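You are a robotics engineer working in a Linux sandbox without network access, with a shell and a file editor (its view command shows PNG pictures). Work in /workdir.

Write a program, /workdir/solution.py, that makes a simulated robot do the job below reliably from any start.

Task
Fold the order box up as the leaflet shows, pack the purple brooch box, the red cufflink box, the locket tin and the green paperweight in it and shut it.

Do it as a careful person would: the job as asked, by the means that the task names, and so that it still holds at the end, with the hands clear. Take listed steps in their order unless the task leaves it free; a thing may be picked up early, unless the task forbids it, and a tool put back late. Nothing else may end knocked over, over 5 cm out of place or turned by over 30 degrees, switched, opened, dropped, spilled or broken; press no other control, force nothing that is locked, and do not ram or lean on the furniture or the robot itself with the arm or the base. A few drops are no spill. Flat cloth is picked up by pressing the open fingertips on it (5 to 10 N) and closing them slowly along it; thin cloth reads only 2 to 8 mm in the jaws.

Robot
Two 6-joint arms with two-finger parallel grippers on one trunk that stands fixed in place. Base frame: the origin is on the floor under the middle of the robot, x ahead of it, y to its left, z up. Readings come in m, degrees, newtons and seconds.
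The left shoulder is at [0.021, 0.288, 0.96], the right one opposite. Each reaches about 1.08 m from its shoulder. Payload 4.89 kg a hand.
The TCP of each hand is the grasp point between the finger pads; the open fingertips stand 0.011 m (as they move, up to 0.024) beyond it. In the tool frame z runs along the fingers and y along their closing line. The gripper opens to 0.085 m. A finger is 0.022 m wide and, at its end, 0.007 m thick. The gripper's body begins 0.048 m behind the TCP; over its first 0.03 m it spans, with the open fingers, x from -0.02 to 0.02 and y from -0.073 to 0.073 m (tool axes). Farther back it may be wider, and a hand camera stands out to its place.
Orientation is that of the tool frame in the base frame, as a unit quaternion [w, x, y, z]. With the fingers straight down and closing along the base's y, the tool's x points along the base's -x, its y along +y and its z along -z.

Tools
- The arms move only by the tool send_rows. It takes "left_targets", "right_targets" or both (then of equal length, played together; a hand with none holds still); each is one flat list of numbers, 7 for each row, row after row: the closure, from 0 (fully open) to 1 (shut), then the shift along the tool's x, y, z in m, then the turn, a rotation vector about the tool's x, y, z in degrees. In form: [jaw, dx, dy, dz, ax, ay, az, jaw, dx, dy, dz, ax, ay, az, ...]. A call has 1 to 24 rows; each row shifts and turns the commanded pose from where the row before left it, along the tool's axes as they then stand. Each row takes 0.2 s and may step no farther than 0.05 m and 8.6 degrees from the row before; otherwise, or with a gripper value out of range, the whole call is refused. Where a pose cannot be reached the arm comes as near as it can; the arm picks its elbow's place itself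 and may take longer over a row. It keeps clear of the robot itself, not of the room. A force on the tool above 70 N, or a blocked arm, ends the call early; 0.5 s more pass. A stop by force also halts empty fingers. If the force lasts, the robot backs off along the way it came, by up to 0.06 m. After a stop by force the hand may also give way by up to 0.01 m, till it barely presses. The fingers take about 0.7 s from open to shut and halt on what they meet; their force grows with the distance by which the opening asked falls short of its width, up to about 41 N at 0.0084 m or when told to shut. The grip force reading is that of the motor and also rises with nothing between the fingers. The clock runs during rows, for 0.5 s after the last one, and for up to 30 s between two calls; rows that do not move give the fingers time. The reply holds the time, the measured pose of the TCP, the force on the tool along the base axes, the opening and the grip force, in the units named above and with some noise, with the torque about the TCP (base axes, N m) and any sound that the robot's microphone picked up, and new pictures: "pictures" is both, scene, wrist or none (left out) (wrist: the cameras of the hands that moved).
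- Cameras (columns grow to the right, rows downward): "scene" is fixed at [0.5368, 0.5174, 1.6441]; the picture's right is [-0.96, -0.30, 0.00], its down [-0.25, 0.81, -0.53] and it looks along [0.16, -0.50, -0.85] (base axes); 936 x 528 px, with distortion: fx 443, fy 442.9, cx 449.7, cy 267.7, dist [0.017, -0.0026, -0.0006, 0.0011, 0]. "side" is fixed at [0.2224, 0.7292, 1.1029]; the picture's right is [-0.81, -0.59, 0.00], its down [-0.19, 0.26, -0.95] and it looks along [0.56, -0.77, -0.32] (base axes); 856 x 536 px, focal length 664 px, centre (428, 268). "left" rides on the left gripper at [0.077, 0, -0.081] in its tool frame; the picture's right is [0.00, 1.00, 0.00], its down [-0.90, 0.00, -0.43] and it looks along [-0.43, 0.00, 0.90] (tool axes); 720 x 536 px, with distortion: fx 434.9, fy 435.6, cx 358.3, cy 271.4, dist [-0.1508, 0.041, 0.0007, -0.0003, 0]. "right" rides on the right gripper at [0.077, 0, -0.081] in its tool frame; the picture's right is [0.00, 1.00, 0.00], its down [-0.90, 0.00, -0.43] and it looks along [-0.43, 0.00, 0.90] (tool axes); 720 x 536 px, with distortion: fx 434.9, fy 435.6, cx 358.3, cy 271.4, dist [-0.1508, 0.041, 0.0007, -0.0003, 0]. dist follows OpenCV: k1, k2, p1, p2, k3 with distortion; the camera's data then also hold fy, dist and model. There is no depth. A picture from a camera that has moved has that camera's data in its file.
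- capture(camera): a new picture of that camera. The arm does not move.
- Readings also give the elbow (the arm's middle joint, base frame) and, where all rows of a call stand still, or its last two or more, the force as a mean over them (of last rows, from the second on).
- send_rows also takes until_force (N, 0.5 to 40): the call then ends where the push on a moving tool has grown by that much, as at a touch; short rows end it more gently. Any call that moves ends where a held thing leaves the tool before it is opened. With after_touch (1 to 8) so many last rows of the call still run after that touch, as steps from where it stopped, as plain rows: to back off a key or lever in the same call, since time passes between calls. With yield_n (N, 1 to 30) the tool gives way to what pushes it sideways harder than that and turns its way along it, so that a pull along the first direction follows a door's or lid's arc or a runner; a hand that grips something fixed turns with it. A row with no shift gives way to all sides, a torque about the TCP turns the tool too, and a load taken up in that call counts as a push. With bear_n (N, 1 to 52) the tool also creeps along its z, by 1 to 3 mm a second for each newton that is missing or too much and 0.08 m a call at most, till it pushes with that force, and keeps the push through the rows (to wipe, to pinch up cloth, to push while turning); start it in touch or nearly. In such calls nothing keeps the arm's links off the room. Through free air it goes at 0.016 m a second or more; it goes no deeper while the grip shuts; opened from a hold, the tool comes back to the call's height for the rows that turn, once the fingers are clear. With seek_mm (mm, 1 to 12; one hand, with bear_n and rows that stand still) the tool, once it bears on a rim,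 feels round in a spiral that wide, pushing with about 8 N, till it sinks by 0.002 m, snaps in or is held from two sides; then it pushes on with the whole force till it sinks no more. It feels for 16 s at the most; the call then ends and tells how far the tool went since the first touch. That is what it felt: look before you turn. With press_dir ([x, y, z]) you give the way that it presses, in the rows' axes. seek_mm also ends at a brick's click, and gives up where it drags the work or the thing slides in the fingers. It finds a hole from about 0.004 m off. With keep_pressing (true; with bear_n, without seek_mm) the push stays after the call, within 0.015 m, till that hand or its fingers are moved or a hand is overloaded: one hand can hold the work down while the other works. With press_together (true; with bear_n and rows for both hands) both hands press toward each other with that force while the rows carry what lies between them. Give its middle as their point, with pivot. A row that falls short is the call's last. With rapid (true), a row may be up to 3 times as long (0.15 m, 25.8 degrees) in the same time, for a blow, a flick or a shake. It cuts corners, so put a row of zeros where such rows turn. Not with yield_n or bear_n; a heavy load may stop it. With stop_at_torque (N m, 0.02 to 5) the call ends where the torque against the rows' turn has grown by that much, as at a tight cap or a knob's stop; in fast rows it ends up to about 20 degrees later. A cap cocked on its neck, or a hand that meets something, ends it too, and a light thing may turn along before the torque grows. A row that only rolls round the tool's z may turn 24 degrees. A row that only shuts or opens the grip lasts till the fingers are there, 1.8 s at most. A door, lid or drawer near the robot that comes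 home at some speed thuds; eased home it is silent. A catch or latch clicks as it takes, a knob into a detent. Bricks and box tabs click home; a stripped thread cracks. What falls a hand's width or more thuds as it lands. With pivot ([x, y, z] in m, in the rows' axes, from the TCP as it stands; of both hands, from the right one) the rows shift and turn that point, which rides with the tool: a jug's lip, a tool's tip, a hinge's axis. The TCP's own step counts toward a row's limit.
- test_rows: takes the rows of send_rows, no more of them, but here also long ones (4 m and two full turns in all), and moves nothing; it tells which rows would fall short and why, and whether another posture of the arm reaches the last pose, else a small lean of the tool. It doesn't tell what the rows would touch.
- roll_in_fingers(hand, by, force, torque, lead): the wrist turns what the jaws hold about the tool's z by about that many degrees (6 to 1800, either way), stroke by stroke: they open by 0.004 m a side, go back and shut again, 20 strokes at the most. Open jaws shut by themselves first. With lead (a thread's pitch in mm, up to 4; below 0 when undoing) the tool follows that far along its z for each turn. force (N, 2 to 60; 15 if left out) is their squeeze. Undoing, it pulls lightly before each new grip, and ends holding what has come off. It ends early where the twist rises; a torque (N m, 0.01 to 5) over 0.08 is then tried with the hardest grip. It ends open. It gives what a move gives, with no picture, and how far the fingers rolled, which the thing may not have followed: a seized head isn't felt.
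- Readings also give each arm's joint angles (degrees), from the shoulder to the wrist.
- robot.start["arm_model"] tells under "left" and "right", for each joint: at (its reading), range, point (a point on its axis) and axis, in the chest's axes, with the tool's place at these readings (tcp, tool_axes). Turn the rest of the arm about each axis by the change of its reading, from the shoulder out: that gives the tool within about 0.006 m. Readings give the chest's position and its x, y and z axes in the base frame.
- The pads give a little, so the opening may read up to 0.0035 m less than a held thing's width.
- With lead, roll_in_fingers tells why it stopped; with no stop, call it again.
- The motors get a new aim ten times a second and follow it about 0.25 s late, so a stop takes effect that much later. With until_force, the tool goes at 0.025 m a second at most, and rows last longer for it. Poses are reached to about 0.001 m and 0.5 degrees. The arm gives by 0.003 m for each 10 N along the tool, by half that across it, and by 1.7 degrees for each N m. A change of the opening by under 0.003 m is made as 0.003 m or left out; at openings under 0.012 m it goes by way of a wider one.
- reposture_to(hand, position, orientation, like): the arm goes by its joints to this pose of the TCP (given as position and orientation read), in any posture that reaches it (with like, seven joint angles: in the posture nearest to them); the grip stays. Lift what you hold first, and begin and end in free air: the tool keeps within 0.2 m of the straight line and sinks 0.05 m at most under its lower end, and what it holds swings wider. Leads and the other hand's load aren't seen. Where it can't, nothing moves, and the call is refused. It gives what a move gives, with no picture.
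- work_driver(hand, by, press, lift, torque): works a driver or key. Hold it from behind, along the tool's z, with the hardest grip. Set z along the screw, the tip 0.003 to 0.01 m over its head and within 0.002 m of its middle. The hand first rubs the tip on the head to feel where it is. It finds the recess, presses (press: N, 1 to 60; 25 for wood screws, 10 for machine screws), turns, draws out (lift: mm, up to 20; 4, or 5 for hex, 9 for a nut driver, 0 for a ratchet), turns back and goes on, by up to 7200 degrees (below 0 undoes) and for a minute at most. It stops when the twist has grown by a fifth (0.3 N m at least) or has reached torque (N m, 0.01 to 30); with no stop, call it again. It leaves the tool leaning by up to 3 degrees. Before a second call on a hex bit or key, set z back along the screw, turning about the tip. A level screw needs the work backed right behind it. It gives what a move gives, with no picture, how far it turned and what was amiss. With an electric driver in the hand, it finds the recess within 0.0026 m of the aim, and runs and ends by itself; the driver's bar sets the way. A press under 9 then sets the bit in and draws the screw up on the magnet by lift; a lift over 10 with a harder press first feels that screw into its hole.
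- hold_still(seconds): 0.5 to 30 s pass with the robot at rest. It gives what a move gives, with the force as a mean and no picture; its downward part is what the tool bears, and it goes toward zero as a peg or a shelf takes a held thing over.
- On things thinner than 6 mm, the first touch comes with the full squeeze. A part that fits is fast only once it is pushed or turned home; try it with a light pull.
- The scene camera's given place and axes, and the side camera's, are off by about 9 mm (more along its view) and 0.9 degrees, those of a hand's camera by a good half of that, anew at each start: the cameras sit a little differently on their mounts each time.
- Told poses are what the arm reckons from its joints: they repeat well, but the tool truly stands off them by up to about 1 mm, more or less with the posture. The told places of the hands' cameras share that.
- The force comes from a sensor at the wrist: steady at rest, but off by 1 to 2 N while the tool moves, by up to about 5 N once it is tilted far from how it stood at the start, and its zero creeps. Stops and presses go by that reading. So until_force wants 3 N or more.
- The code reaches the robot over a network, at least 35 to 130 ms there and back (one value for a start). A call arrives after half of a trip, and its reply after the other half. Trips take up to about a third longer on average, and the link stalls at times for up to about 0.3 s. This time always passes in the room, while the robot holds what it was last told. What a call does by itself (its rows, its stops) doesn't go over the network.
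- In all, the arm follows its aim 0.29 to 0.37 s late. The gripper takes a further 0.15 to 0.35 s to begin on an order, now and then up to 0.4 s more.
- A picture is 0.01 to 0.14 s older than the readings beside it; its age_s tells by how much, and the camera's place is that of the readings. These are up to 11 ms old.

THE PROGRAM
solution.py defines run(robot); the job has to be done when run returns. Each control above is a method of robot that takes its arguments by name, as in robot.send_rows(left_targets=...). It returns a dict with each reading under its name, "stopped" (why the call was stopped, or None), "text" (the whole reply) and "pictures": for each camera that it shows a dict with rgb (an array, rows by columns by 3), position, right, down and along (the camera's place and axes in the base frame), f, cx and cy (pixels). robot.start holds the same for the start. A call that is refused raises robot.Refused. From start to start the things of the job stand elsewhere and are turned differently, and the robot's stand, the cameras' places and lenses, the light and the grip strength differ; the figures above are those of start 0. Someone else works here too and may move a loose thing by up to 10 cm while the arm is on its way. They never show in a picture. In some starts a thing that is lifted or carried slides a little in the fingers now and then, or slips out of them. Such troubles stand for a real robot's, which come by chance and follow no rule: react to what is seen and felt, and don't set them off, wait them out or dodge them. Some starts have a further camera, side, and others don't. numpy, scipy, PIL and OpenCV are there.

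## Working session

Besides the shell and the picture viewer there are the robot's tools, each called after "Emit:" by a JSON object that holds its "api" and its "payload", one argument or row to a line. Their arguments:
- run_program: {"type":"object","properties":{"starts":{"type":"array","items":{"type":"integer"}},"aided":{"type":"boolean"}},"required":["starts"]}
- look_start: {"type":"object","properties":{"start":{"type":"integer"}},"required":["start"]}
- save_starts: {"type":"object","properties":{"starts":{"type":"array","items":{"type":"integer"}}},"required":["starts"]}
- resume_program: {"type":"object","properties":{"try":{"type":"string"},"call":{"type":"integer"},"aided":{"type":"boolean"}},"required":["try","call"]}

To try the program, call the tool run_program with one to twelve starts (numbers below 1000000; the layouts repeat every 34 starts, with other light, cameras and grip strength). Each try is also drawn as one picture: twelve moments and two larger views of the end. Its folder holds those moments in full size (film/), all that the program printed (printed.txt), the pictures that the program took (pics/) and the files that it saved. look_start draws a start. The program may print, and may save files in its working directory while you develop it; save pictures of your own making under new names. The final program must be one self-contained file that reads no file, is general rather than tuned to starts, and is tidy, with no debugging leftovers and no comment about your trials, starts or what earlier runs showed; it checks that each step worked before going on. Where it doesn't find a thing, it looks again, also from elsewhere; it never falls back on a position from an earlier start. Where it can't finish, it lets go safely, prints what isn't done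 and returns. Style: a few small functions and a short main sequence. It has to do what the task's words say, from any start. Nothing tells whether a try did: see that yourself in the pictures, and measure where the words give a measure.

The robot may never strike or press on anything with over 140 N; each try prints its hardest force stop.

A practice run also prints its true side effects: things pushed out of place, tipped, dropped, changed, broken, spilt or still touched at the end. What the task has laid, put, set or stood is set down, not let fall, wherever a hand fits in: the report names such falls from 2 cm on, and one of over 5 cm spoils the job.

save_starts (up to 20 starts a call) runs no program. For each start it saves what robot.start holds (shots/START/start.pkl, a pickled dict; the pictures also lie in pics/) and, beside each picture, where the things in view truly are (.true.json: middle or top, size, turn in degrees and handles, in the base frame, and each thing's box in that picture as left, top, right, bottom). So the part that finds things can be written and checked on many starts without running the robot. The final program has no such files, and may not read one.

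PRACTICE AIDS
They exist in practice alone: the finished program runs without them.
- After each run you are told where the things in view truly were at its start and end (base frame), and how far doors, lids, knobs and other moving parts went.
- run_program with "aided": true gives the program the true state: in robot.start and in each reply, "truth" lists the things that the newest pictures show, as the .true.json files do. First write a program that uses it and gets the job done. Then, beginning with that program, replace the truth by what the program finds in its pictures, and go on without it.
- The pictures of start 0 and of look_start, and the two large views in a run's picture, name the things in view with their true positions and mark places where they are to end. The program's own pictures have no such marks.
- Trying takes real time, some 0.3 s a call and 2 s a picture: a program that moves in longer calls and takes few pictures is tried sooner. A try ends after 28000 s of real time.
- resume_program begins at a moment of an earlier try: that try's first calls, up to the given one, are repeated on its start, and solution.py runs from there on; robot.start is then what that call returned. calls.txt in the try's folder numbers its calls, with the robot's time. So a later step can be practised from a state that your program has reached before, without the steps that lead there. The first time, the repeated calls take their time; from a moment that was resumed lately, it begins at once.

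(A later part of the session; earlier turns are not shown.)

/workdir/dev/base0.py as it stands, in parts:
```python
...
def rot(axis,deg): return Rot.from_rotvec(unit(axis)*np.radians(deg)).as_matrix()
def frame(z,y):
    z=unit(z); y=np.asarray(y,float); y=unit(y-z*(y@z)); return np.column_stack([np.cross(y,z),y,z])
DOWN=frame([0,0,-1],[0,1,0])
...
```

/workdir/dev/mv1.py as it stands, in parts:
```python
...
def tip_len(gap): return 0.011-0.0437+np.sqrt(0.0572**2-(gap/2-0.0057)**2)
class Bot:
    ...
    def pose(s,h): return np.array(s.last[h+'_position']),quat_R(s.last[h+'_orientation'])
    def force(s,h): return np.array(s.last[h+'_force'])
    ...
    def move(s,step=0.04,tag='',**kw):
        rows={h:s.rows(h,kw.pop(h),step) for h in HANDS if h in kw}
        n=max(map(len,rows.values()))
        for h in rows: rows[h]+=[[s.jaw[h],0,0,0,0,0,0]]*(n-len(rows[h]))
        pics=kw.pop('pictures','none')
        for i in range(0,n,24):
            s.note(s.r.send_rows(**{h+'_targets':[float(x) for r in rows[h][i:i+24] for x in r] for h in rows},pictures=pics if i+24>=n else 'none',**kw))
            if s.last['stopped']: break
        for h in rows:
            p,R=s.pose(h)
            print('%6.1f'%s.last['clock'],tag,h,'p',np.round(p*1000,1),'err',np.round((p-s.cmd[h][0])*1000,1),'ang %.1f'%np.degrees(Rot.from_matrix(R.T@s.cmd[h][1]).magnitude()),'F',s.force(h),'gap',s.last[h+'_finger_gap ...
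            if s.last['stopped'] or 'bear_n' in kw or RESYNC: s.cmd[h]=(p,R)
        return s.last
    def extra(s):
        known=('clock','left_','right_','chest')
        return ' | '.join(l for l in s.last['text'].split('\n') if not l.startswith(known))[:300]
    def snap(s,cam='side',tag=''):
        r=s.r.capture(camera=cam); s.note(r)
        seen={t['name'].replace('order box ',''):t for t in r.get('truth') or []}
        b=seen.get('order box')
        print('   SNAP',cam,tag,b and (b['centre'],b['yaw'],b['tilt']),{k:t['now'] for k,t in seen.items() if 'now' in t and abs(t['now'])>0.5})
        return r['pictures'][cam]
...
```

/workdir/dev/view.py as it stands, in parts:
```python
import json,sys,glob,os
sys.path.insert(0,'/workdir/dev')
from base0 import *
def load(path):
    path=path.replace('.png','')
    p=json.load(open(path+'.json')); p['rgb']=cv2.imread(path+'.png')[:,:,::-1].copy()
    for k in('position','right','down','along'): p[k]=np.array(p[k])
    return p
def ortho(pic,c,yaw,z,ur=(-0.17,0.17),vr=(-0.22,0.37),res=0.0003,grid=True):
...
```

```bash
cd /workdir/runs; d=$(ls -d * | tail -1); grep -av "^left_\|^right_\|^chest" $d/printed.txt
```

```text
   2.2  left p [549.6 249.9 950.1] err [-0.4 -0.1  0.1] ang 0.3 F [ 0.1 -0.5  0.1] gap 0.0  left joints allow a turn about the tool's z of: [180.0, -170.0] | right joints allow a turn about the tool's z of: [180.0, -160.0]
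   2.2  right p [ 679.9 -399.8  800. ] err [-0.1  0.2  0. ] ang 0.4 F [-1.   0.7 -0.4] gap 0.0  left joints allow a turn about the tool's z of: [180.0, -170.0] | right joints allow a turn about the tool's z of: [180.0, -160.0]
   3.2  right p [ 680.6 -400.   775.3] err [0.6 0.  0.3] ang 0.3 F [0.2 0.4 0.1] gap 0.0  right joints allow a turn about the tool's z of: [180.0, -160.0]
   5.3  right p [ 680.4 -399.9  764.5] err [0.4 0.1 9.5] ang 0.3 F [-0.1  0.4  0.5] gap 0.0 stopped in row 8 (right hand): the force on the tool changed by as much as was asked; the commanded pose now lies on the row's line, as far along as the tool got right joints allow a turn about the tool's z of: [180.0, -160.0] | stopped in row 8 (right hand): the force on the tool changed by as much as was asked; the commanded pose now lies on the row's line, as far along as the tool got
clock: 5.3
right joints allow a turn about the tool's z of: [180.0, -160.0]
stopped in row 8 (right hand): the force on the tool changed by as much as was asked; the commanded pose now lies on the row's line, as far along as the tool got
   6.7 zero right p [ 680.4 -399.9  764.5] err [0. 0. 0.] ang 0.0 F [-0.2  0.8  0.2] gap 0.0  right joints allow a turn about the tool's z of: [180.0, -160.0]
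   8.3 press right p [ 680.2 -399.8  764.5] err [-0.2  0.1  1. ] ang 0.4 F [0.2 0.  3.4] gap 0.0  right joints allow a turn about the tool's z of: [180.0, -160.0]
   9.9 press right p [ 680.2 -399.8  764.4] err [-0.2  0.1  1.9] ang 0.4 F [-0.3  0.2  5.6] gap 0.0  right joints allow a turn about the tool's z of: [180.0, -160.0]
  11.4 press right p [ 680.3 -399.8  764.4] err [-0.1  0.1  2.9] ang 0.3 F [-0.8  0.3  7.7] gap 0.0  right joints allow a turn about the tool's z of: [180.0, -160.0]
  13.0 press right p [ 680.3 -399.8  764.4] err [-0.1  0.1  3.9] ang 0.3 F [-1.9  0.1 10.3] gap 0.0  right joints allow a turn about the tool's z of: [180.0, -160.0]
  14.4 zero right p [ 680.3 -399.8  764.4] err [-0.1  0.1  3.9] ang 0.3 F [-1.9  0.3 10.1] gap 0.0  right joints allow a turn about the tool's z of: [180.0, -160.0]
  15.7 zero right p [ 680.3 -399.8  764.4] err [-0.1  0.1  3.9] ang 0.3 F [-1.8  0.5 10.2] gap 0.0  right joints allow a turn about the tool's z of: [180.0, -160.0]
  17.1 zero left p [549.3 250.  950.2] err [-0.7  0.   0.2] ang 0.3 F [ 0.2 -0.3 -0.3] gap 0.0  left joints allow a turn about the tool's z of: [180.0, -170.0]
[-1.9  0.5 10. ]
  18.6 lift right p [ 680.3 -399.9  765.3] err [-0.1  0.  -0.2] ang 0.4 F [ 0.1 -0.3  0.6] gap 0.0  right joints allow a turn about the tool's z of: [180.0, -160.0]
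  20.2 lift right p [ 680.2 -399.7  766.3] err [-0.2  0.2 -0.2] ang 0.4 F [ 0.3  0.2 -0.2] gap 0.0  right joints allow a turn about the tool's z of: [180.0, -160.0]
  21.8 lift right p [ 680.  -399.9  774.5] err [-0.4  0.   0. ] ang 0.4 F [-0.2  0.7 -0.5] gap 0.0  right joints allow a turn about the tool's z of: [180.0, -160.0]
  25.9  right p [772.   39.8 780.2] err [-0.4  0.4 -0.8] ang 0.3 F [ 2.1 -0.7 -1.6] gap 0.0  right joints allow a turn about the tool's z of: [160.0, -180.0]
  28.7  right p [772.2  39.5 766.4] err [-0.2  0.1 10.4] ang 0.4 F [1.8 0.  0.6] gap 0.0 stopped in row 11 (right hand): the force on the tool changed by as much as was asked; the commanded pose now lies on the row's line, as far along as the tool got right joints allow a turn about the tool's z of: [160.0, -180.0] | stopped in row 11 (right hand): the force on the tool changed by as much as was asked; the commanded pose now lies on the row's line, as far along as the tool got
  30.1  right p [772.4  41.6 765. ] err [ 0.2  2.1 -1.4] ang 0.1 F [ 0.2 -5.6  9.9] gap 0.0  right joints allow a turn about the tool's z of: [160.0, -180.0]
clock: 30.1
right joints allow a turn about the tool's z of: [160.0, -180.0]
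  33.6  left p [598.5 121.4 725.3] err [-1.2 -1.3  0.5] ang 0.2 F [-1.9 -3.9  0.7] gap 0.0  left joints allow a turn about the tool's z of: [190.0, -150.0]
   SNAP side  ([0.765, 0.092, 0.741], 8.0, 0) {}
[ 0.6 -5.  10.1]
  35.5  left p [599.  122.1 749.8] err [-0.7 -0.6 -0. ] ang 0.4 F [-1.5 -3.3 -4. ] gap 0.0  left joints allow a turn about the tool's z of: [190.0, -150.0]
   SNAP side  ([0.766, 0.093, 0.743], 8.0, 1) {'front wall': 0.7, 'left side': 14.1, 'right front ear': 0.7, 'back wall': -1.0}
  37.1  left p [604.6 122.9 765.5] err [-2.  -0.8  0.7] ang 0.5 F [-4.2 -2.8 -4.4] gap 0.0  left joints allow a turn about the tool's z of: [190.0, -150.0]
   SNAP side  ([0.766, 0.093, 0.744], 8.0, 2) {'front wall': 2.0, 'left side': 31.0, 'right front ear': 1.9, 'back wall': -1.5}
  39.2  left p [546.6 114.5 765.6] err [-0.6 -0.7  0.8] ang 0.2 F [-1.1 -3.8  1. ] gap 0.0  left joints allow a turn about the tool's z of: [190.0, -150.0]
   SNAP side  ([0.766, 0.093, 0.741], 8.0, 0) {'front wall': 1.0, 'left side': 10.1, 'right front ear': 1.3, 'back wall': 0.6}
  42.5  left p [621.5 125.1 779.8] err [ 0.1 -0.8 -0. ] ang 0.2 F [-1.2 -4.   0.8] gap 0.0  left joints allow a turn about the tool's z of: [190.0, -150.0]
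   SNAP side  ([0.778, 0.094, 0.741], 4.0, 0) {'left side': 11.1, 'right front ear': 1.1}
  44.9  left p [547.1 114.7 770.7] err [-0.1 -0.5  0.9] ang 0.1 F [-1.1 -4.5  0.6] gap 0.0  left joints allow a turn about the tool's z of: [190.0, -150.0]
   SNAP side  ([0.778, 0.094, 0.741], 4.0, 0) {'left side': 11.1, 'right front ear': 1.1}
  48.2  left p [635.2 126.8 785.5] err [-1.1 -1.2  0.7] ang 0.2 F [-1.5 -3.9  0.6] gap 0.0  left joints allow a turn about the tool's z of: [190.0, -160.0]
   SNAP side  ([0.778, 0.094, 0.741], 4.0, 0) {'left side': 12.0, 'right front ear': 1.1}
  50.7  left p [566.7 117.5 780.8] err [-0.3 -0.5  1. ] ang 0.1 F [-1.6 -3.9  0.7] gap 0.0  left joints allow a turn about the tool's z of: [190.0, -150.0]
   SNAP side  ([0.778, 0.094, 0.741], 4.0, 0) {'left side': 12.0, 'right front ear': 1.1}
  53.7  left p [650.7 129.6 785. ] err [-0.4 -0.6  0.2] ang 0.2 F [-1.9 -4.1  0.7] gap 0.0  left joints allow a turn about the tool's z of: [190.0, -160.0]
   SNAP side  ([0.778, 0.094, 0.741], 4.0, 0) {'left side': 12.0, 'right front ear': 1.1}
  56.4  left p [567.1 117.2 785.9] err [ 0.1 -0.8  1.1] ang 0.1 F [-1.3 -3.8  0.6] gap 0.0  left joints allow a turn about the tool's z of: [190.0, -150.0]
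   SNAP side  ([0.778, 0.094, 0.741], 4.0, 0) {'left side': 12.0, 'right front ear': 1.1}
  59.9  left p [671.2 132.1 785.1] err [ 0.3 -0.9  0.3] ang 0.2 F [-1.6 -4.2  0.7] gap 0.0  left joints allow a turn about the tool's z of: [190.0, -160.0]
   SNAP side  ([0.778, 0.094, 0.741], 4.0, 0) {'left side': 12.0, 'right front ear': 1.1}
  63.5  left p [567.6 117.7 815.3] err [ 0.6 -0.3  0.5] ang 0.1 F [-1.4 -4.6  0.9] gap 0.0  left joints allow a turn about the tool's z of: [190.0, -150.0]
   SNAP side  ([0.778, 0.094, 0.741], 4.0, 0) {'left side': 12.0, 'right front ear': 1.1}
   SNAP side  ([0.778, 0.094, 0.741], 4.0, 0) {'left side': 12.0, 'right front ear': 1.1}
```

```bash
cd /workdir; python3 - <<'E'
import sys; sys.path.insert(0,'/workdir/dev')
from view import *
ims=[]
for s in range(34):
    p=load(f'shots/{s}/pics/000_scene')
    im=ortho(p,[0,0],0,0.741,ur=(0.5,1.2),vr=(-0.55,0.75),res=0.0034,grid=False)
    for x in np.arange(0.6,1.2,0.1):
        y=int((x-0.5)/0.0034); cv2.line(im,(0,y),(im.shape[1],y),(255,255,255) if abs(x-1)>0.01 else (0,255,255),1)
    x0=int(0.55/0.0034); cv2.line(im,(x0,0),(x0,300),(0,255,255),1)
    cv2.putText(im,str(s),(5,25),0,0.8,(0,0,255),2); ims.append(im)
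ims.append(ims[0]*0)
cv2.imwrite('/tmp/a.png',np.vstack([np.hstack(ims[i*5:i*5+5]) for i in range(7)]))
E
```

```text
(no output)
```

View /tmp/a.png

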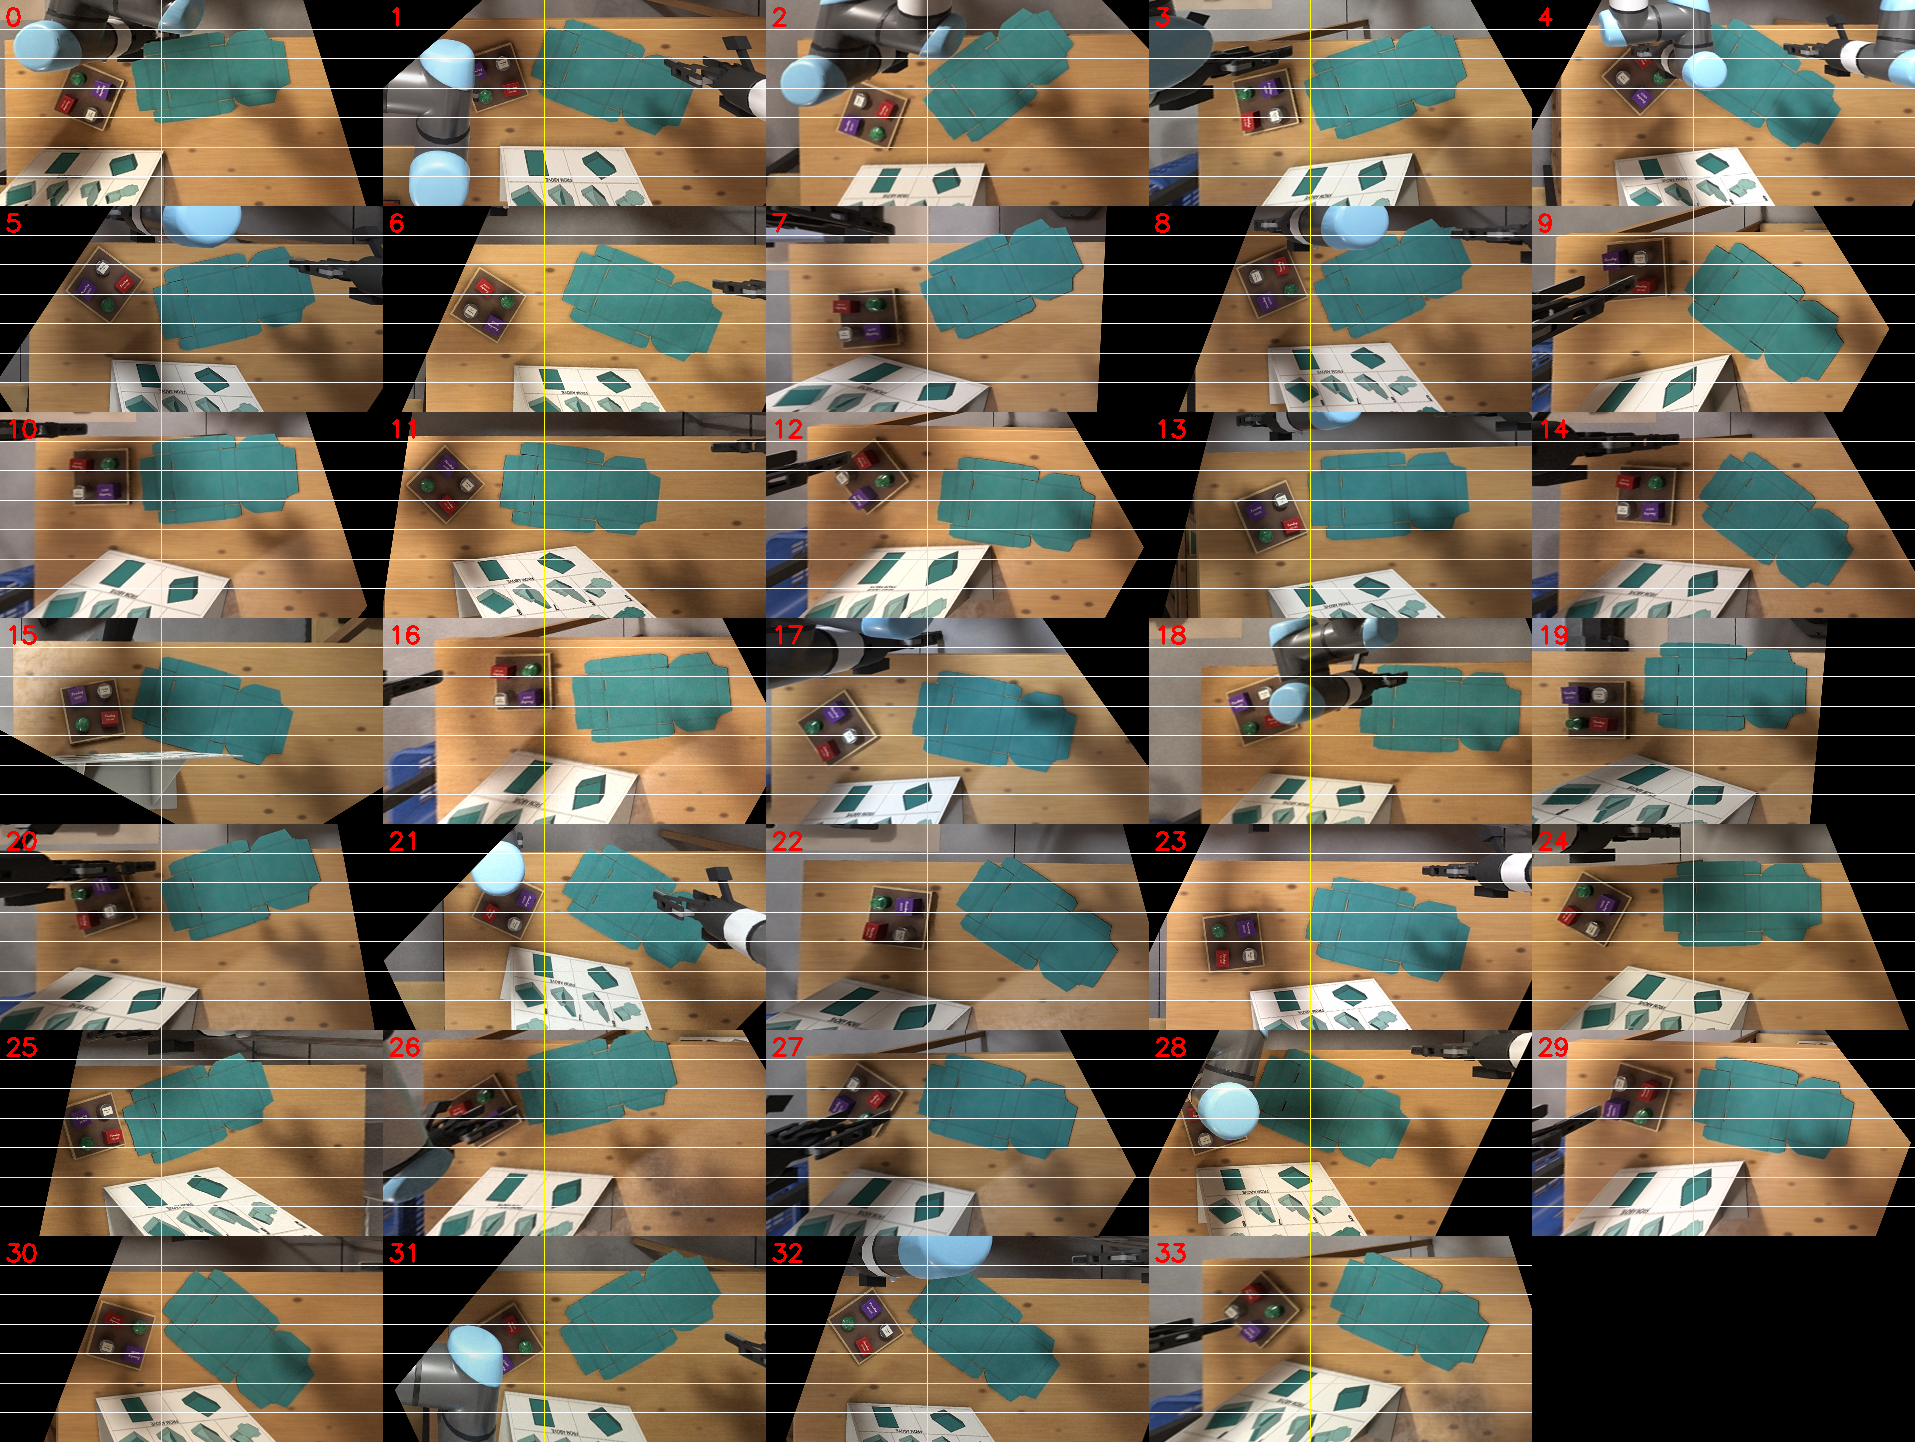

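```bash
cd /workdir/dev; python3 - <<'E'
s=open('mv1.py').read()
s=s.replace("            print('%6.1f'","            log('%6.1f'").replace("        print('   SNAP'","        log('   SNAP'")
s=s.replace("s.last['stopped'] or '',s.extra())","(s.last['stopped'] or '')[:60],s.extra())")
s=s.replace("known=('clock','left_','right_','chest')","known=('clock','left_','right_','chest','left joints','right joints','stopped')")
s+='''
def log(*a):
    with open('log.txt','a') as f: print(*a,file=f)
'''
open('mv1.py','w').write(s)
E
cat > ex3.py <<'E'
def run(robot):
    b=Bot(robot)
    t=b.truth['order box']; c=np.array([*t['centre'][:2],0.74]); B=rot(Z,-7)
    W=lambda u,v,z: c+B@np.array([u,v,z])/1000
    T=tip_len(0)
    b.move(right=[([0.62,-0.19,0.87],DOWN,1.)],left=[([0.64,0.45,0.85],DOWN,1.)])
    for ax,a in (([1,0,0],0),([1,0,0],20),([1,0,0],45),([0,1,0],-20),([0,1,0],-45)):
        R=DOWN@rot(ax,a); q=np.array([0.64,0.47,0.74])
        b.move(left=[(q+Z*0.03-R[:,2]*T,R),(q+Z*0.012-R[:,2]*T,R)])
        b.move(left=[(q-Z*0.005-R[:,2]*T,R)],until_force=3,step=0.002)
        p=b.cmd['left'][0]
        for d in (1,3):
            b.move(left=[(p-Z*d/1000,R)]*3); P,Q=b.pose('left'); log('TIP',ax,a,(P+Q[:,2]*T-q)*1000)
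        b.move(left=[(q+Z*0.03-R[:,2]*T,R)])
    # hold
    Rr=frame(B@[0,0.57,-0.82],B@[-1,0,0]); Th=tip_len(0.05)
    log(Rr)
    b.move(right=[(W(0,-15,120)-Rr[:,2]*Th,Rr,1-50/85),(W(0,-15,20)-Rr[:,2]*Th,Rr)])
    b.move(right=[(W(0,-15,-5)-Rr[:,2]*Th,Rr)],until_force=5,step=0.002)
    p=b.cmd['right'][0]
    b.move(right=[(p-Z*0.006,Rr)]*3)
    Rl=frame(B@[0,0,-1],B@[0,1,0])
    P=lambda u,z,v=10:(W(u,v,z)-Rl[:,2]*T+Rl[:,0]*0.011,Rl)
    b.move(left=[(W(-200,200,100),Rl),P(-155,60),P(-155,10)])
    b.move(left=[P(-155,-5)],until_force=3,step=0.002)
    z0=(b.cmd['left'][0][2]-T-0.74)*1000+0.5; log('z0',z0)
    b.move(left=[P(-155,z0)]*2)
    b.move(left=[P(-135,z0)],until_force=4,step=0.001)
    u0=(B.T@(b.cmd['left'][0]-c))[0]*1000+11; log('u0',u0)
    b.move(left=[P(u0+2.5,z0)]*3); log(b.force('right'))
    b.snap()
    L=-95-u0-2.5
    arc=lambda a:P(-95-L*np.cos(np.radians(a)),z0+L*np.sin(np.radians(a)))
    a0=0
    for a1 in (5,10,20,35,50):
        b.move(left=[arc(a) for a in np.linspace(a0,a1,5)[1:]]+[arc(a1)]*2); a0=a1; b.snap()
    b.move(left=[P(-150,38)]*2);b.snap()
    b.move(left=[P(-150,22)])
    for u,z in((-108,30),(-96.5,36),(-90,36),(-83,36),(-76,35),(-66,32)):
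        b.move(left=[P(u,z)]*3,step=0.01);b.snap(tag='in'); b.move(left=[P(u-30,z)]*2,step=0.01);b.snap(tag='out')
    robot.hold_still(seconds=15);b.snap()
E
cat base0.py mv1.py ex3.py > ../solution.py; MUJOCO_GL=osmesa python3 -c "
import mujoco
m=mujoco.MjModel.from_xml_string('<mujoco><worldbody><geom size=\"1\"/></worldbody></mujoco>'); r=mujoco.Renderer(m,100,100); print('ok osmesa')" 2>&1 | tail -1;  MUJOCO_GL=egl python3 -c "
import mujoco
m=mujoco.MjModel.from_xml_string('<mujoco><worldbody><geom size=\"1\"/></worldbody></mujoco>'); r=mujoco.Renderer(m,100,100); print('ok egl')" 2>&1 | tail -1
```

```text
AttributeError: 'NoneType' object has no attribute 'glGetError'
AttributeError: 'NoneType' object has no attribute 'eglQueryString'
```

Emit:
{"api": "run_program", "payload": {
  "starts": [11],
  "aided": true
}}

```text
start 11: the program ran to its end; ended at 112 s after 74 calls; force stops 0; side effects: order box is still touched; picture: runs/005_start11/film.png
truly, at the start (base frame, m): order box middle [0.754, 0.038, 0.741], turned -7.0 degrees; purple brooch box middle [0.681, -0.35, 0.762], turned 50.0 degrees; order box inside top [0.754, 0.04, 0.743], turned -7.0 degrees; red cufflink box middle [0.808, -0.348, 0.762], turned 40.0 degrees; locket tin middle [0.743, -0.285, 0.761], turned 46.0 degrees; green paperweight middle [0.745, -0.412, 0.762], turned 46.0 degrees; order box left back ear middle [0.649, 0.162, 0.741], turned to 0.0 degrees (shut 90.0, open 0.0); order box left side middle [0.635, 0.052, 0.741], turned to 0.0 degrees (shut 90.0, open 0.0); order box back wall middle [0.767, 0.149, 0.741], turned to -0.0 degrees (shut 90.0, open 0.0); order box left lid wing middle [0.672, 0.27, 0.741], turned to 0.0 degrees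 (shut 90.0, open 0.0); order box left front ear middle [0.622, -0.059, 0.741], turned to -0.0 degrees (shut 90.0, open 0.0); brown project board middle [0.744, -0.349, 0.746], turned 46.0 degrees; order box lid middle [0.779, 0.254, 0.741], turned to 0.0 degrees (shut 90.0, open 0.0); order box front wall middle [0.741, -0.072, 0.741], turned to -0.0 degrees (shut 90.0, open 0.0); order box wall top middle [0.737, -0.1, 0.741], turned to -0.0 degrees (shut 90.0, open 0.0); order box right back ear middle [0.885, 0.134, 0.741], turned to 0.0 degrees (shut 90.0, open 0.0)
truly, at the end (base frame, m): order box middle [0.764, 0.038, 0.741], turned -7.0 degrees; purple brooch box middle [0.681, -0.35, 0.762], turned 50.0 degrees; order box inside top [0.765, 0.039, 0.743], turned -7.0 degrees; red cufflink box middle [0.808, -0.348, 0.762], turned 40.0 degrees; locket tin middle [0.743, -0.285, 0.761], turned 46.0 degrees; green paperweight middle [0.745, -0.412, 0.762], turned 46.0 degrees; order box left side middle [0.646, 0.051, 0.742], turned to 0.2 degrees (shut 90.0, open 0.0); order box front wall middle [0.752, -0.073, 0.741], turned to 0.0 degrees (shut 90.0, open 0.0); order box left back ear middle [0.659, 0.161, 0.742], turned to 0.0 degrees (shut 90.0, open 0.0); order box wall top middle [0.748, -0.101, 0.742], turned to -0.0 degrees (shut 90.0, open 0.0); order box right side middle [0.883, 0.024, 0.741], turned to 0.0 degrees (shut 90.0, open 0.0); order box left front ear middle [0.633, -0.06, 0.742], turned to 0.0 degrees (shut 90.0, open 0.0); order box inner wall middle [0.745, -0.128, 0.741], turned to -0.0 degrees (shut 90.0, open 0.0); order box back wall middle [0.777, 0.148, 0.741], turned to 0.0 degrees (shut 90.0, open 0.0); order box right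 front ear middle [0.87, -0.088, 0.742], turned to 0.0 degrees (shut 90.0, open 0.0); order box right back ear middle [0.895, 0.134, 0.742], turned to 0.0 degrees (shut 90.0, open 0.0)
truly, parts that move: order box left back ear turns from 90 (shut) to 0 (open) degrees: 0 at the start, 0 to 0 on the way, 0 at the end; order box left side turns from 90 (shut) to 0 (open) degrees: 0 at the start, 0 to 0.2 on the way, 0.2 at the end; order box back wall turns from 90 (shut) to 0 (open) degrees: -0 at the start, -0 to -0 on the way, 0 at the end; order box left lid wing turns from 90 (shut) to 0 (open) degrees: 0 at the start, 0 to 0 on the way, 0 at the end; order box left front ear turns from 90 (shut) to 0 (open) degrees: -0 at the start, -0 to -0 on the way, 0 at the end; order box lid turns from 90 (shut) to 0 (open) degrees: 0 at the start, 0 to 0 on the way, 0 at the end; order box front wall turns from 90 (shut) to 0 (open) degrees: -0 at the start, -0 to -0 on the way, 0 at the end; order box wall top turns from 90 (shut) to 0 (open) degrees: -0 at the start, -0 to -0 on the way, -0 at the end
```

```bash
cd /workdir/runs; d=$(ls -d * | tail -1); ls $d; cat $d/log.txt
```

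```text
calls.txt
film
film.png
log.txt
pics
printed.txt
solution.py
   2.9  left p [640.2 449.9 850.3] err [ 0.2 -0.1  0.3] ang 0.4 F [ 0.9 -0.1  0. ] gap 0.0  
   2.9  right p [ 620.4 -190.3  870. ] err [ 0.4 -0.3  0. ] ang 0.2 F [-0.1 -0.2  0.2] gap 0.0  
   4.3  left p [640.6 469.5 776.6] err [ 0.6 -0.5  0.4] ang 0.2 F [-0.1 -0.1 -0.3] gap 0.0  
   6.7  left p [641.  469.5 764. ] err [ 1.  -0.5  4.8] ang 0.2 F [ 0.4 -0.3  0.7] gap 0.0 stopped in row 9 (left hand): the force on the tool changed  
   8.0  left p [641.  469.5 764. ] err [0. 0. 1.] ang 0.2 F [ 0.  -0.2  2.9] gap 0.0  
TIP [1, 0, 0] 0 [ 1.00004843 -0.45156952 -0.2152395 ]
   9.4  left p [640.9 469.5 764. ] err [-0.1  0.   3. ] ang 0.2 F [-1.3 -0.5  7.6] gap 0.0  
TIP [1, 0, 0] 0 [ 0.90004843 -0.45156952 -0.2152395 ]
  10.3  left p [638.8 470.  793.5] err [-1.2  0.  -0.7] ang 0.2 F [ 0.4 -0.1 -0.3] gap 0.0  
  11.9  left p [639.5 478.4 775. ] err [-0.5  0.1  0.2] ang 0.2 F [ 0.3  0.5 -0.9] gap 0.0  
  14.1  left p [639.3 478.4 763.9] err [-0.7  0.1  6.1] ang 0.2 F [0.6 0.3 1. ] gap 0.0 stopped in row 8 (left hand): the force on the tool changed  
  15.5  left p [639.3 478.4 763.8] err [0.  0.  0.9] ang 0.3 F [-0.2  0.   2.4] gap 0.0  
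TIP [1, 0, 0] 20 [-0.70853032  0.00616108  1.08604911]
  16.8  left p [639.3 478.4 763.7] err [0.  0.  2.8] ang 0.4 F [-1.3 -0.4  7.7] gap 0.0  
TIP [1, 0, 0] 20 [-0.70857576 -0.0385501   1.002622  ]
  17.8  left p [640.  478.2 792.5] err [ 0.  -0.1 -0.3] ang 0.2 F [ 0.8  0.2 -0.4] gap 0.0  
  19.5  left p [640.5 487.2 768.8] err [ 0.5  0.1 -0.3] ang 0.5 F [ 1.3  0.6 -0.8] gap 0.0  
  21.6  left p [640.6 487.2 760.1] err [0.6 0.1 8. ] ang 0.4 F [ 1.1 -0.3  0.1] gap 0.0 stopped in row 7 (left hand): the force on the tool changed  
  22.9  left p [640.6 487.2 760. ] err [0.  0.  0.9] ang 0.4 F [ 0.6 -1.   3. ] gap 0.0  
TIP [1, 0, 0] 45 [ 0.66333691 -0.03871998  2.99403954]
  24.3  left p [640.7 487.1 760.1] err [ 0.1 -0.1  3. ] ang 0.3 F [-0.8 -2.1  9.3] gap 0.0  
TIP [1, 0, 0] 45 [ 0.69235156 -0.03123853  2.9856558 ]
  25.2  left p [639.3 486.9 787.3] err [-0.7 -0.2  0.2] ang 0.5 F [ 1.3  0.3 -0.6] gap 0.0  
  27.6  left p [631.3 469.8 775.4] err [-0.4 -0.2  0.6] ang 0.1 F [0.5 0.5 0. ] gap 0.0  
  29.6  left p [631.6 470.  766.3] err [-0.1  0.   8.5] ang 0.2 F [0.2 0.4 0.3] gap 0.0 stopped in row 7 (left hand): the force on the tool changed  
  30.9  left p [631.5 470.  766.3] err [-0.1  0.   1. ] ang 0.1 F [0.3 0.2 2.1] gap 0.0  
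TIP [0, 1, 0] -20 [-0.24846671 -0.04769672  3.53401456]
  32.3  left p [631.5 470.  766.3] err [-0.1  0.   3. ] ang 0.1 F [-0.9 -0.3  6.6] gap 0.0  
TIP [0, 1, 0] -20 [-0.24846671 -0.04769672  3.53401456]
  33.3  left p [631.7 469.6 792.7] err [-0.  -0.4 -0.1] ang 0.1 F [-0.1  0.2 -1.2] gap 0.0  
  35.0  left p [622.8 469.7 769. ] err [-0.1 -0.3 -0.1] ang 0.1 F [ 0.   0.  -0.2] gap 0.0  
  36.6  left p [623.  470.  764.7] err [ 0.1  0.  12.6] ang 0.1 F [0.2 0.6 0.4] gap 0.0 stopped in row 5 (left hand): the force on the tool changed  
  37.9  left p [622.9 470.  764.6] err [-0.1  0.   0.9] ang 0.1 F [0.1 0.5 2.1] gap 0.0  
TIP [0, 1, 0] -45 [0.03121021 0.01854027 7.48563578]
  39.3  left p [622.8 469.9 764.6] err [-0.2 -0.1  2.9] ang 0.4 F [0.  0.1 7.2] gap 0.0  
TIP [0, 1, 0] -45 [ 7.21447551e-03 -1.80200699e-02  7.56224138e+00]
  40.3  left p [622.5 469.9 787. ] err [-0.4 -0.1 -0.1] ang 0.1 F [ 0.   0.  -0.7] gap 0.0  
[[-1.00068045e-01 -9.92546152e-01  6.95594945e-02]
 [-8.14988823e-01  1.21869343e-01  5.66516621e-01]
 [-5.70771062e-01  1.09732988e-17 -8.21109247e-01]]
  44.0  right p [751.4  11.5 777.8] err [0.7 0.4 0.4] ang 0.4 F [ 0.9 -0.3  0.2] gap 0.0496  
  46.3  right p [751.2  11.5 767.3] err [ 0.5  0.4 14.9] ang 0.3 F [1.1 0.1 1.5] gap 0.0496 stopped in row 9 (right hand): the force on the tool changed 
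  47.7  right p [751.6  11.6 766.9] err [0.4 0.1 5.6] ang 0.2 F [-1.6 -0.6 11.3] gap 0.0504  
  51.1  left p [590.5  67.8 774.5] err [ 0.  -0.4  0.3] ang 0.1 F [-0.1  0.  -0.1] gap 0.0  
  53.2  left p [590.6  67.6 764. ] err [ 0.1 -0.6  4.8] ang 0.2 F [ 0.6 -0.3  0.6] gap 0.0 stopped in row 8 (left hand): the force on the tool changed  
z0 0.2847120713599933
  54.4  left p [590.7  69.  764.2] err [ 0.2  0.8 -0.3] ang 0.4 F [ 0.3 -0.7  0.4] gap 0.0  
  59.2  left p [610.1  66.3 764.3] err [-0.2  0.6 -0.2] ang 0.4 F [-0.7  0.1  0.3] gap 0.0  
u0 -134.99999999999997
  60.5  left p [612.9  65.9 764.5] err [0.1 0.5 0. ] ang 0.4 F [-1.5  0.4  0.4] gap 0.0  
[ 1.5 -0.4  1.3]
   SNAP side  ([0.764, 0.038, 0.741], -7.0, 0) {}
  62.6  left p [612.9  66.  767.3] err [-0.   0.6 -0.5] ang 0.4 F [ 0.4 -0.3 -0.3] gap 0.0  
   SNAP side  ([0.764, 0.038, 0.741], -7.0, 0) {}
  64.6  left p [613.6  65.5 770.9] err [ 0.2  0.2 -0.1] ang 0.4 F [ 0.  -0.3 -0.2] gap 0.0  
   SNAP side  ([0.764, 0.038, 0.741], -7.0, 0) {}
  66.7  left p [615.7  65.1 777.3] err [ 0.7 -0.  -0. ] ang 0.4 F [ 0.1 -0.9 -0.6] gap 0.0  
   SNAP side  ([0.764, 0.038, 0.741], -7.0, 0) {}
  68.9  left p [619.7  65.4 785.4] err [ 0.2  0.8 -0.6] ang 0.4 F [-0.2 -0.5 -0.2] gap 0.0  
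   SNAP side  ([0.764, 0.038, 0.741], -7.0, 0) {}
  70.9  left p [626.4  64.1 793.2] err [ 0.3  0.3 -0. ] ang 0.4 F [ 0.1 -0.2  0.4] gap 0.0  
   SNAP side  ([0.764, 0.038, 0.741], -7.0, 0) {}
  72.2  left p [595.5  68.4 802.1] err [ 0.1  0.9 -0.1] ang 0.4 F [ 0.4  0.  -0.4] gap 0.0  
   SNAP side  ([0.764, 0.038, 0.741], -7.0, 0) {}
  73.2  left p [595.5  68.1 786.6] err [0.1 0.6 0.4] ang 0.4 F [ 0.3 -0.3  0. ] gap 0.0  
  75.4  left p [637.3  62.9 793.8] err [ 0.2  0.5 -0.4] ang 0.4 F [-0.3 -0.4 -0.1] gap 0.0  
   SNAP side in ([0.764, 0.038, 0.741], -7.0, 0) {}
  77.0  left p [607.3  67.2 793.4] err [-0.   1.1 -0.8] ang 0.4 F [ 0.9 -0.2 -0.4] gap 0.0  
   SNAP side out ([0.764, 0.038, 0.741], -7.0, 0) {}
  79.3  left p [648.4  61.6 800. ] err [-0.1  0.6 -0.2] ang 0.4 F [ 0.1  0.  -0.4] gap 0.0  
   SNAP side in ([0.764, 0.038, 0.741], -7.0, 0) {}
  81.0  left p [618.4  65.2 799.9] err [-0.3  0.5 -0.3] ang 0.4 F [ 0.5 -0.7 -0.3] gap 0.0  
   SNAP side out ([0.764, 0.038, 0.741], -7.0, 0) {}
  83.1  left p [654.9  61.7 799.4] err [-0.1  1.5 -0.8] ang 0.4 F [0.  0.  0.3] gap 0.0  
   SNAP side in ([0.764, 0.038, 0.741], -7.0, 0) {}
  84.7  left p [625.6  64.9 800.3] err [0.4 1.  0.1] ang 0.4 F [ 0.4  0.  -0.5] gap 0.0  
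   SNAP side out ([0.764, 0.038, 0.741], -7.0, 0) {}
  86.8  left p [661.9  60.4 799.8] err [-0.   1.  -0.4] ang 0.4 F [-0.5 -0.2 -0.2] gap 0.0  
   SNAP side in ([0.764, 0.038, 0.741], -7.0, 0) {}
  88.5  left p [632.2  63.8 799.8] err [ 0.1  0.8 -0.4] ang 0.4 F [ 0.2 -0.3 -0.1] gap 0.0  
   SNAP side out ([0.764, 0.038, 0.741], -7.0, 0) {}
  90.5  left p [668.3  59.4 798.3] err [-0.6  0.9 -0.9] ang 0.4 F [ 0.  -0.5 -0.4] gap 0.0  
   SNAP side in ([0.764, 0.038, 0.741], -7.0, 0) {}
  92.1  left p [639.1  63.  798.8] err [ 0.   0.8 -0.4] ang 0.4 F [0.1 0.  0.2] gap 0.0  
   SNAP side out ([0.764, 0.038, 0.741], -7.0, 0) {}
  94.4  left p [678.6  57.9 795.3] err [-0.2  0.6 -0.9] ang 0.4 F [ 0.  -0.4  0.1] gap 0.0  
   SNAP side in ([0.764, 0.038, 0.741], -7.0, 0) {}
  96.0  left p [648.6  61.4 795.9] err [-0.4  0.4 -0.3] ang 0.4 F [ 0.6 -0.4 -0.1] gap 0.0  
   SNAP side out ([0.764, 0.038, 0.741], -7.0, 0) {}
   SNAP side  ([0.764, 0.038, 0.741], -7.0, 0) {}
```

```bash
cd /workdir/dev; python3 - <<'E'
s=open('ex3.py').read()
i=s.index("    for ax,a in (([1,0,0],0)"); j=s.index("    # hold")
s=s[:i]+s[j:]
s=s.replace("left=[([0.64,0.45,0.85],DOWN,1.)]","left=[([0.6,0.25,0.9],DOWN,1.)]")
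s=s.replace("b.move(right=[(p-Z*0.006,Rr)]*3)","b.move(right=[(p,Rr)]*5,bear_n=22,keep_pressing=True,press_dir=list(Rr.T@-Z))")
s=s.replace("log('z0',z0)","log('z0',z0,b.force('right'))")
open('ex3.py','w').write(s)
E
cat base0.py mv1.py ex3.py > ../solution.py
```

```text
(no output)
```

Emit:
{"api": "run_program", "payload": {
  "starts": [11],
  "aided": true
}}

```text
start 11: the program ran to its end; ended at 72 s after 49 calls; force stops 0; side effects: order box is still touched; picture: runs/006_start11/film.png
truly, at the start (base frame, m): order box middle [0.754, 0.038, 0.741], turned -7.0 degrees; purple brooch box middle [0.681, -0.35, 0.762], turned 50.0 degrees; order box inside top [0.754, 0.04, 0.743], turned -7.0 degrees; red cufflink box middle [0.808, -0.348, 0.762], turned 40.0 degrees; locket tin middle [0.743, -0.285, 0.761], turned 46.0 degrees; green paperweight middle [0.745, -0.412, 0.762], turned 46.0 degrees; order box left back ear middle [0.649, 0.162, 0.741], turned to 0.0 degrees (shut 90.0, open 0.0); order box left side middle [0.635, 0.052, 0.741], turned to 0.0 degrees (shut 90.0, open 0.0); order box back wall middle [0.767, 0.149, 0.741], turned to -0.0 degrees (shut 90.0, open 0.0); order box left lid wing middle [0.672, 0.27, 0.741], turned to 0.0 degrees (shut 90.0, open 0.0); order box left front ear middle [0.622, -0.059, 0.741], turned to -0.0 degrees (shut 90.0, open 0.0); brown project board middle [0.744, -0.349, 0.746], turned 46.0 degrees; order box lid middle [0.779, 0.254, 0.741], turned to 0.0 degrees (shut 90.0, open 0.0); order box front wall middle [0.741, -0.072, 0.741], turned to -0.0 degrees (shut 90.0, open 0.0); order box wall top middle [0.737, -0.1, 0.741], turned to -0.0 degrees (shut 90.0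, open 0.0); order box right back ear middle [0.885, 0.134, 0.741], turned to 0.0 degrees (shut 90.0, open 0.0)
truly, at the end (base frame, m): order box middle [0.754, 0.038, 0.741], turned -7.0 degrees; purple brooch box middle [0.681, -0.35, 0.762], turned 50.0 degrees; order box inside top [0.755, 0.04, 0.743], turned -7.0 degrees; red cufflink box middle [0.808, -0.348, 0.762], turned 40.0 degrees; locket tin middle [0.743, -0.285, 0.761], turned 46.0 degrees; green paperweight middle [0.745, -0.412, 0.762], turned 46.0 degrees; order box left side middle [0.636, 0.052, 0.742], turned to 0.9 degrees (shut 90.0, open 0.0); order box front wall middle [0.741, -0.072, 0.741], turned to 0.0 degrees (shut 90.0, open 0.0); order box wall top middle [0.738, -0.1, 0.742], turned to -0.0 degrees (shut 90.0, open 0.0); order box left back ear middle [0.649, 0.162, 0.742], turned to 0.0 degrees (shut 90.0, open 0.0); order box right side middle [0.873, 0.024, 0.741], turned to 0.0 degrees (shut 90.0, open 0.0); order box left front ear middle [0.623, -0.059, 0.742], turned to 0.0 degrees (shut 90.0, open 0.0); order box back wall middle [0.767, 0.149, 0.741], turned to 0.0 degrees (shut 90.0, open 0.0); order box inner wall middle [0.735, -0.127, 0.742], turned to -0.0 degrees (shut 90.0, open 0.0); order box right front ear middle [0.859, -0.087, 0.742], turned to 0.0 degrees (shut 90.0, open 0.0); order box right back ear middle [0.885, 0.134, 0.742], turned to 0.0 degrees (shut 90.0, open 0.0)
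truly, parts that move: order box left back ear turns from 90 (shut) to 0 (open) degrees: 0 at the start, 0 to 0 on the way, 0 at the end; order box left side turns from 90 (shut) to 0 (open) degrees: 0 at the start, 0 to 3.2 on the way, 0.9 at the end; order box back wall turns from 90 (shut) to 0 (open) degrees: -0 at the start, -0 to -0 on the way, 0 at the end; order box left lid wing turns from 90 (shut) to 0 (open) degrees: 0 at the start, 0 to 0 on the way, 0 at the end; order box left front ear turns from 90 (shut) to 0 (open) degrees: -0 at the start, -0 to -0 on the way, 0 at the end; order box lid turns from 90 (shut) to 0 (open) degrees: 0 at the start, 0 to 0 on the way, 0 at the end; order box front wall turns from 90 (shut) to 0 (open) degrees: -0 at the start, -0 to -0 on the way, 0 at the end; order box wall top turns from 90 (shut) to 0 (open) degrees: -0 at the start, -0 to -0 on the way, -0 at the end
```

```bash
cd /workdir/runs; d=$(ls -d * | tail -1); cat $d/log.txt
```

```text
   2.4  left p [600.1 250.2 899.6] err [ 0.1  0.2 -0.4] ang 0.3 F [ 0.1 -0.2 -0.3] gap 0.0  
   2.4  right p [ 620.  -190.   869.7] err [ 0.   0.  -0.3] ang 0.2 F [-0.1 -0.1  0. ] gap 0.0  
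[[-1.00068045e-01 -9.92546152e-01  6.95594945e-02]
 [-8.14988823e-01  1.21869343e-01  5.66516621e-01]
 [-5.70771062e-01  1.09732988e-17 -8.21109247e-01]]
   6.2  right p [751.1  11.6 777.1] err [ 0.4  0.5 -0.3] ang 0.2 F [ 0.7 -0.4 -0.2] gap 0.0496  
   8.4  right p [751.5  11.7 767.2] err [ 0.8  0.6 14.8] ang 0.2 F [ 0.9 -0.5  1. ] gap 0.0496 stopped in row 9 (right hand): the force on the tool changed 
  10.2  right p [751.6  11.5 766.3] err [ 0.1 -0.2 -0.9] ang 0.6 F [-0.4 -1.4 21.3] gap 0.0509  
  12.8  left p [589.4  67.4 775.4] err [-1.1 -0.8  1.2] ang 0.3 F [ 0.3 -0.8  0.4] gap 0.0  
  14.9  left p [589.5  67.5 764.2] err [-1.  -0.7  5. ] ang 0.3 F [ 0.2 -0.6  0. ] gap 0.0 stopped in row 8 (left hand): the force on the tool changed  
z0 0.4847120713599713 [-1.  -1.2 22.3]
  16.1  left p [590.7  68.8 764.8] err [0.2 0.6 0.1] ang 0.3 F [-0.1 -0.3 -0.5] gap 0.0  
  19.7  left p [602.3  67.4 764.8] err [-8.   1.7  0.1] ang 0.3 F [ 0.1 -0.2 -0.1] gap 0.0 stopped in row 15 (left hand): the force on the tool changed 
u0 -143.15220990009993
  21.1  left p [602.6  67.  764.4] err [-2.1  0.6 -0.3] ang 0.6 F [-7.3  3.7  0.7] gap 0.0  
[-0.3 -1.3 21.4]
   SNAP side  ([0.754, 0.038, 0.741], -7.0, 0) {}
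  23.1  left p [602.9  66.9 767.2] err [-2.   0.5 -1.5] ang 0.6 F [-6.5  1.4 -1.1] gap 0.0  
   SNAP side  ([0.754, 0.038, 0.741], -7.0, 0) {'left side': 3.2}
  25.3  left p [605.5  66.4 772.2] err [ 0.1  0.1 -0.4] ang 0.5 F [-0.3 -0.5 -0.4] gap 0.0  
   SNAP side  ([0.754, 0.038, 0.741], -7.0, 0) {'left side': 1.0}
  27.4  left p [607.7  65.9 780.1] err [ 0.3 -0.2 -0.2] ang 0.5 F [-0.5 -0.3 -0.6] gap 0.0  
   SNAP side  ([0.754, 0.038, 0.741], -7.0, 0) {'left side': 1.0}
  29.4  left p [613.1  64.7 790.9] err [ 0.2 -0.7  0. ] ang 0.5 F [ 0.4 -0.3 -0.6] gap 0.0  
   SNAP side  ([0.754, 0.038, 0.741], -7.0, 0) {'left side': 1.0}
  31.6  left p [620.9  64.  799.5] err [ 0.  -0.4 -0.2] ang 0.5 F [-0.2 -0.4 -0.6] gap 0.0  
   SNAP side  ([0.754, 0.038, 0.741], -7.0, 0) {'left side': 1.0}
  32.8  left p [595.4  66.9 801.9] err [-0.  -0.6 -0.3] ang 0.5 F [ 0.2 -0.4 -0.1] gap 0.0  
   SNAP side  ([0.754, 0.038, 0.741], -7.0, 0) {'left side': 1.0}
  33.9  left p [595.5  66.7 786.2] err [ 0.1 -0.8 -0. ] ang 0.5 F [-0.3 -0.2  0.3] gap 0.0  
  36.0  left p [637.   61.6 794.1] err [-0.1 -0.8 -0.1] ang 0.5 F [ 0.5 -0.4 -0.5] gap 0.0  
   SNAP side in ([0.754, 0.038, 0.741], -7.0, 0) {'left side': 1.0}
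  37.7  left p [607.6  66.1 794.4] err [0.3 0.  0.2] ang 0.5 F [ 1.3  0.4 -0.7] gap 0.0  
   SNAP side out ([0.754, 0.038, 0.741], -7.0, 0) {'left side': 1.0}
  40.0  left p [648.5  60.2 800. ] err [-0.  -0.8 -0.2] ang 0.5 F [ 0.  -0.2 -0.3] gap 0.0  
   SNAP side in ([0.754, 0.038, 0.741], -7.0, 0) {'left side': 1.0}
  41.6  left p [618.3  64.1 799.9] err [-0.4 -0.6 -0.3] ang 0.5 F [ 0.1 -0.6 -0.2] gap 0.0  
   SNAP side out ([0.754, 0.038, 0.741], -7.0, 0) {'left side': 1.0}
  43.7  left p [655.2  59.7 800.1] err [ 0.2 -0.5 -0.1] ang 0.5 F [ 0.1 -0.2 -0.3] gap 0.0  
   SNAP side in ([0.754, 0.038, 0.741], -7.0, 0) {'left side': 1.0}
  45.3  left p [624.9  63.  800.3] err [-0.3 -0.9  0.1] ang 0.5 F [ 0.8 -0.2 -0.3] gap 0.0  
   SNAP side out ([0.754, 0.038, 0.741], -7.0, 0) {'left side': 1.0}
  47.4  left p [661.3  58.6 800.4] err [-0.6 -0.8  0.2] ang 0.5 F [-0.7 -0.1 -0.8] gap 0.0  
   SNAP side in ([0.754, 0.038, 0.741], -7.0, 0) {'left side': 1.0}
  49.0  left p [632.   62.8 799.8] err [-0.1 -0.2 -0.4] ang 0.5 F [ 0.5 -0.6 -0.7] gap 0.0  
   SNAP side out ([0.754, 0.038, 0.741], -7.0, 0) {'left side': 1.0}
  51.1  left p [668.8  57.6 798.8] err [-0.1 -0.9 -0.4] ang 0.5 F [-0.1 -0.2 -0.6] gap 0.0  
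   SNAP side in ([0.754, 0.038, 0.741], -7.0, 0) {'left side': 0.9}
  52.7  left p [639.2  62.  799. ] err [ 0.1 -0.2 -0.2] ang 0.5 F [-0.2 -0.1  0. ] gap 0.0  
   SNAP side out ([0.754, 0.038, 0.741], -7.0, 0) {'left side': 0.9}
  55.0  left p [678.8  56.4 795.9] err [ 0.  -0.9 -0.3] ang 0.5 F [ 0.   0.2 -0.6] gap 0.0  
   SNAP side in ([0.754, 0.038, 0.741], -7.0, 0) {'left side': 0.9}
  56.6  left p [648.8  60.6 796.2] err [-0.2 -0.4 -0. ] ang 0.5 F [ 0.3 -0.6  0.3] gap 0.0  
   SNAP side out ([0.754, 0.038, 0.741], -7.0, 0) {'left side': 0.9}
   SNAP side  ([0.754, 0.038, 0.741], -7.0, 0) {'left side': 0.9}
```

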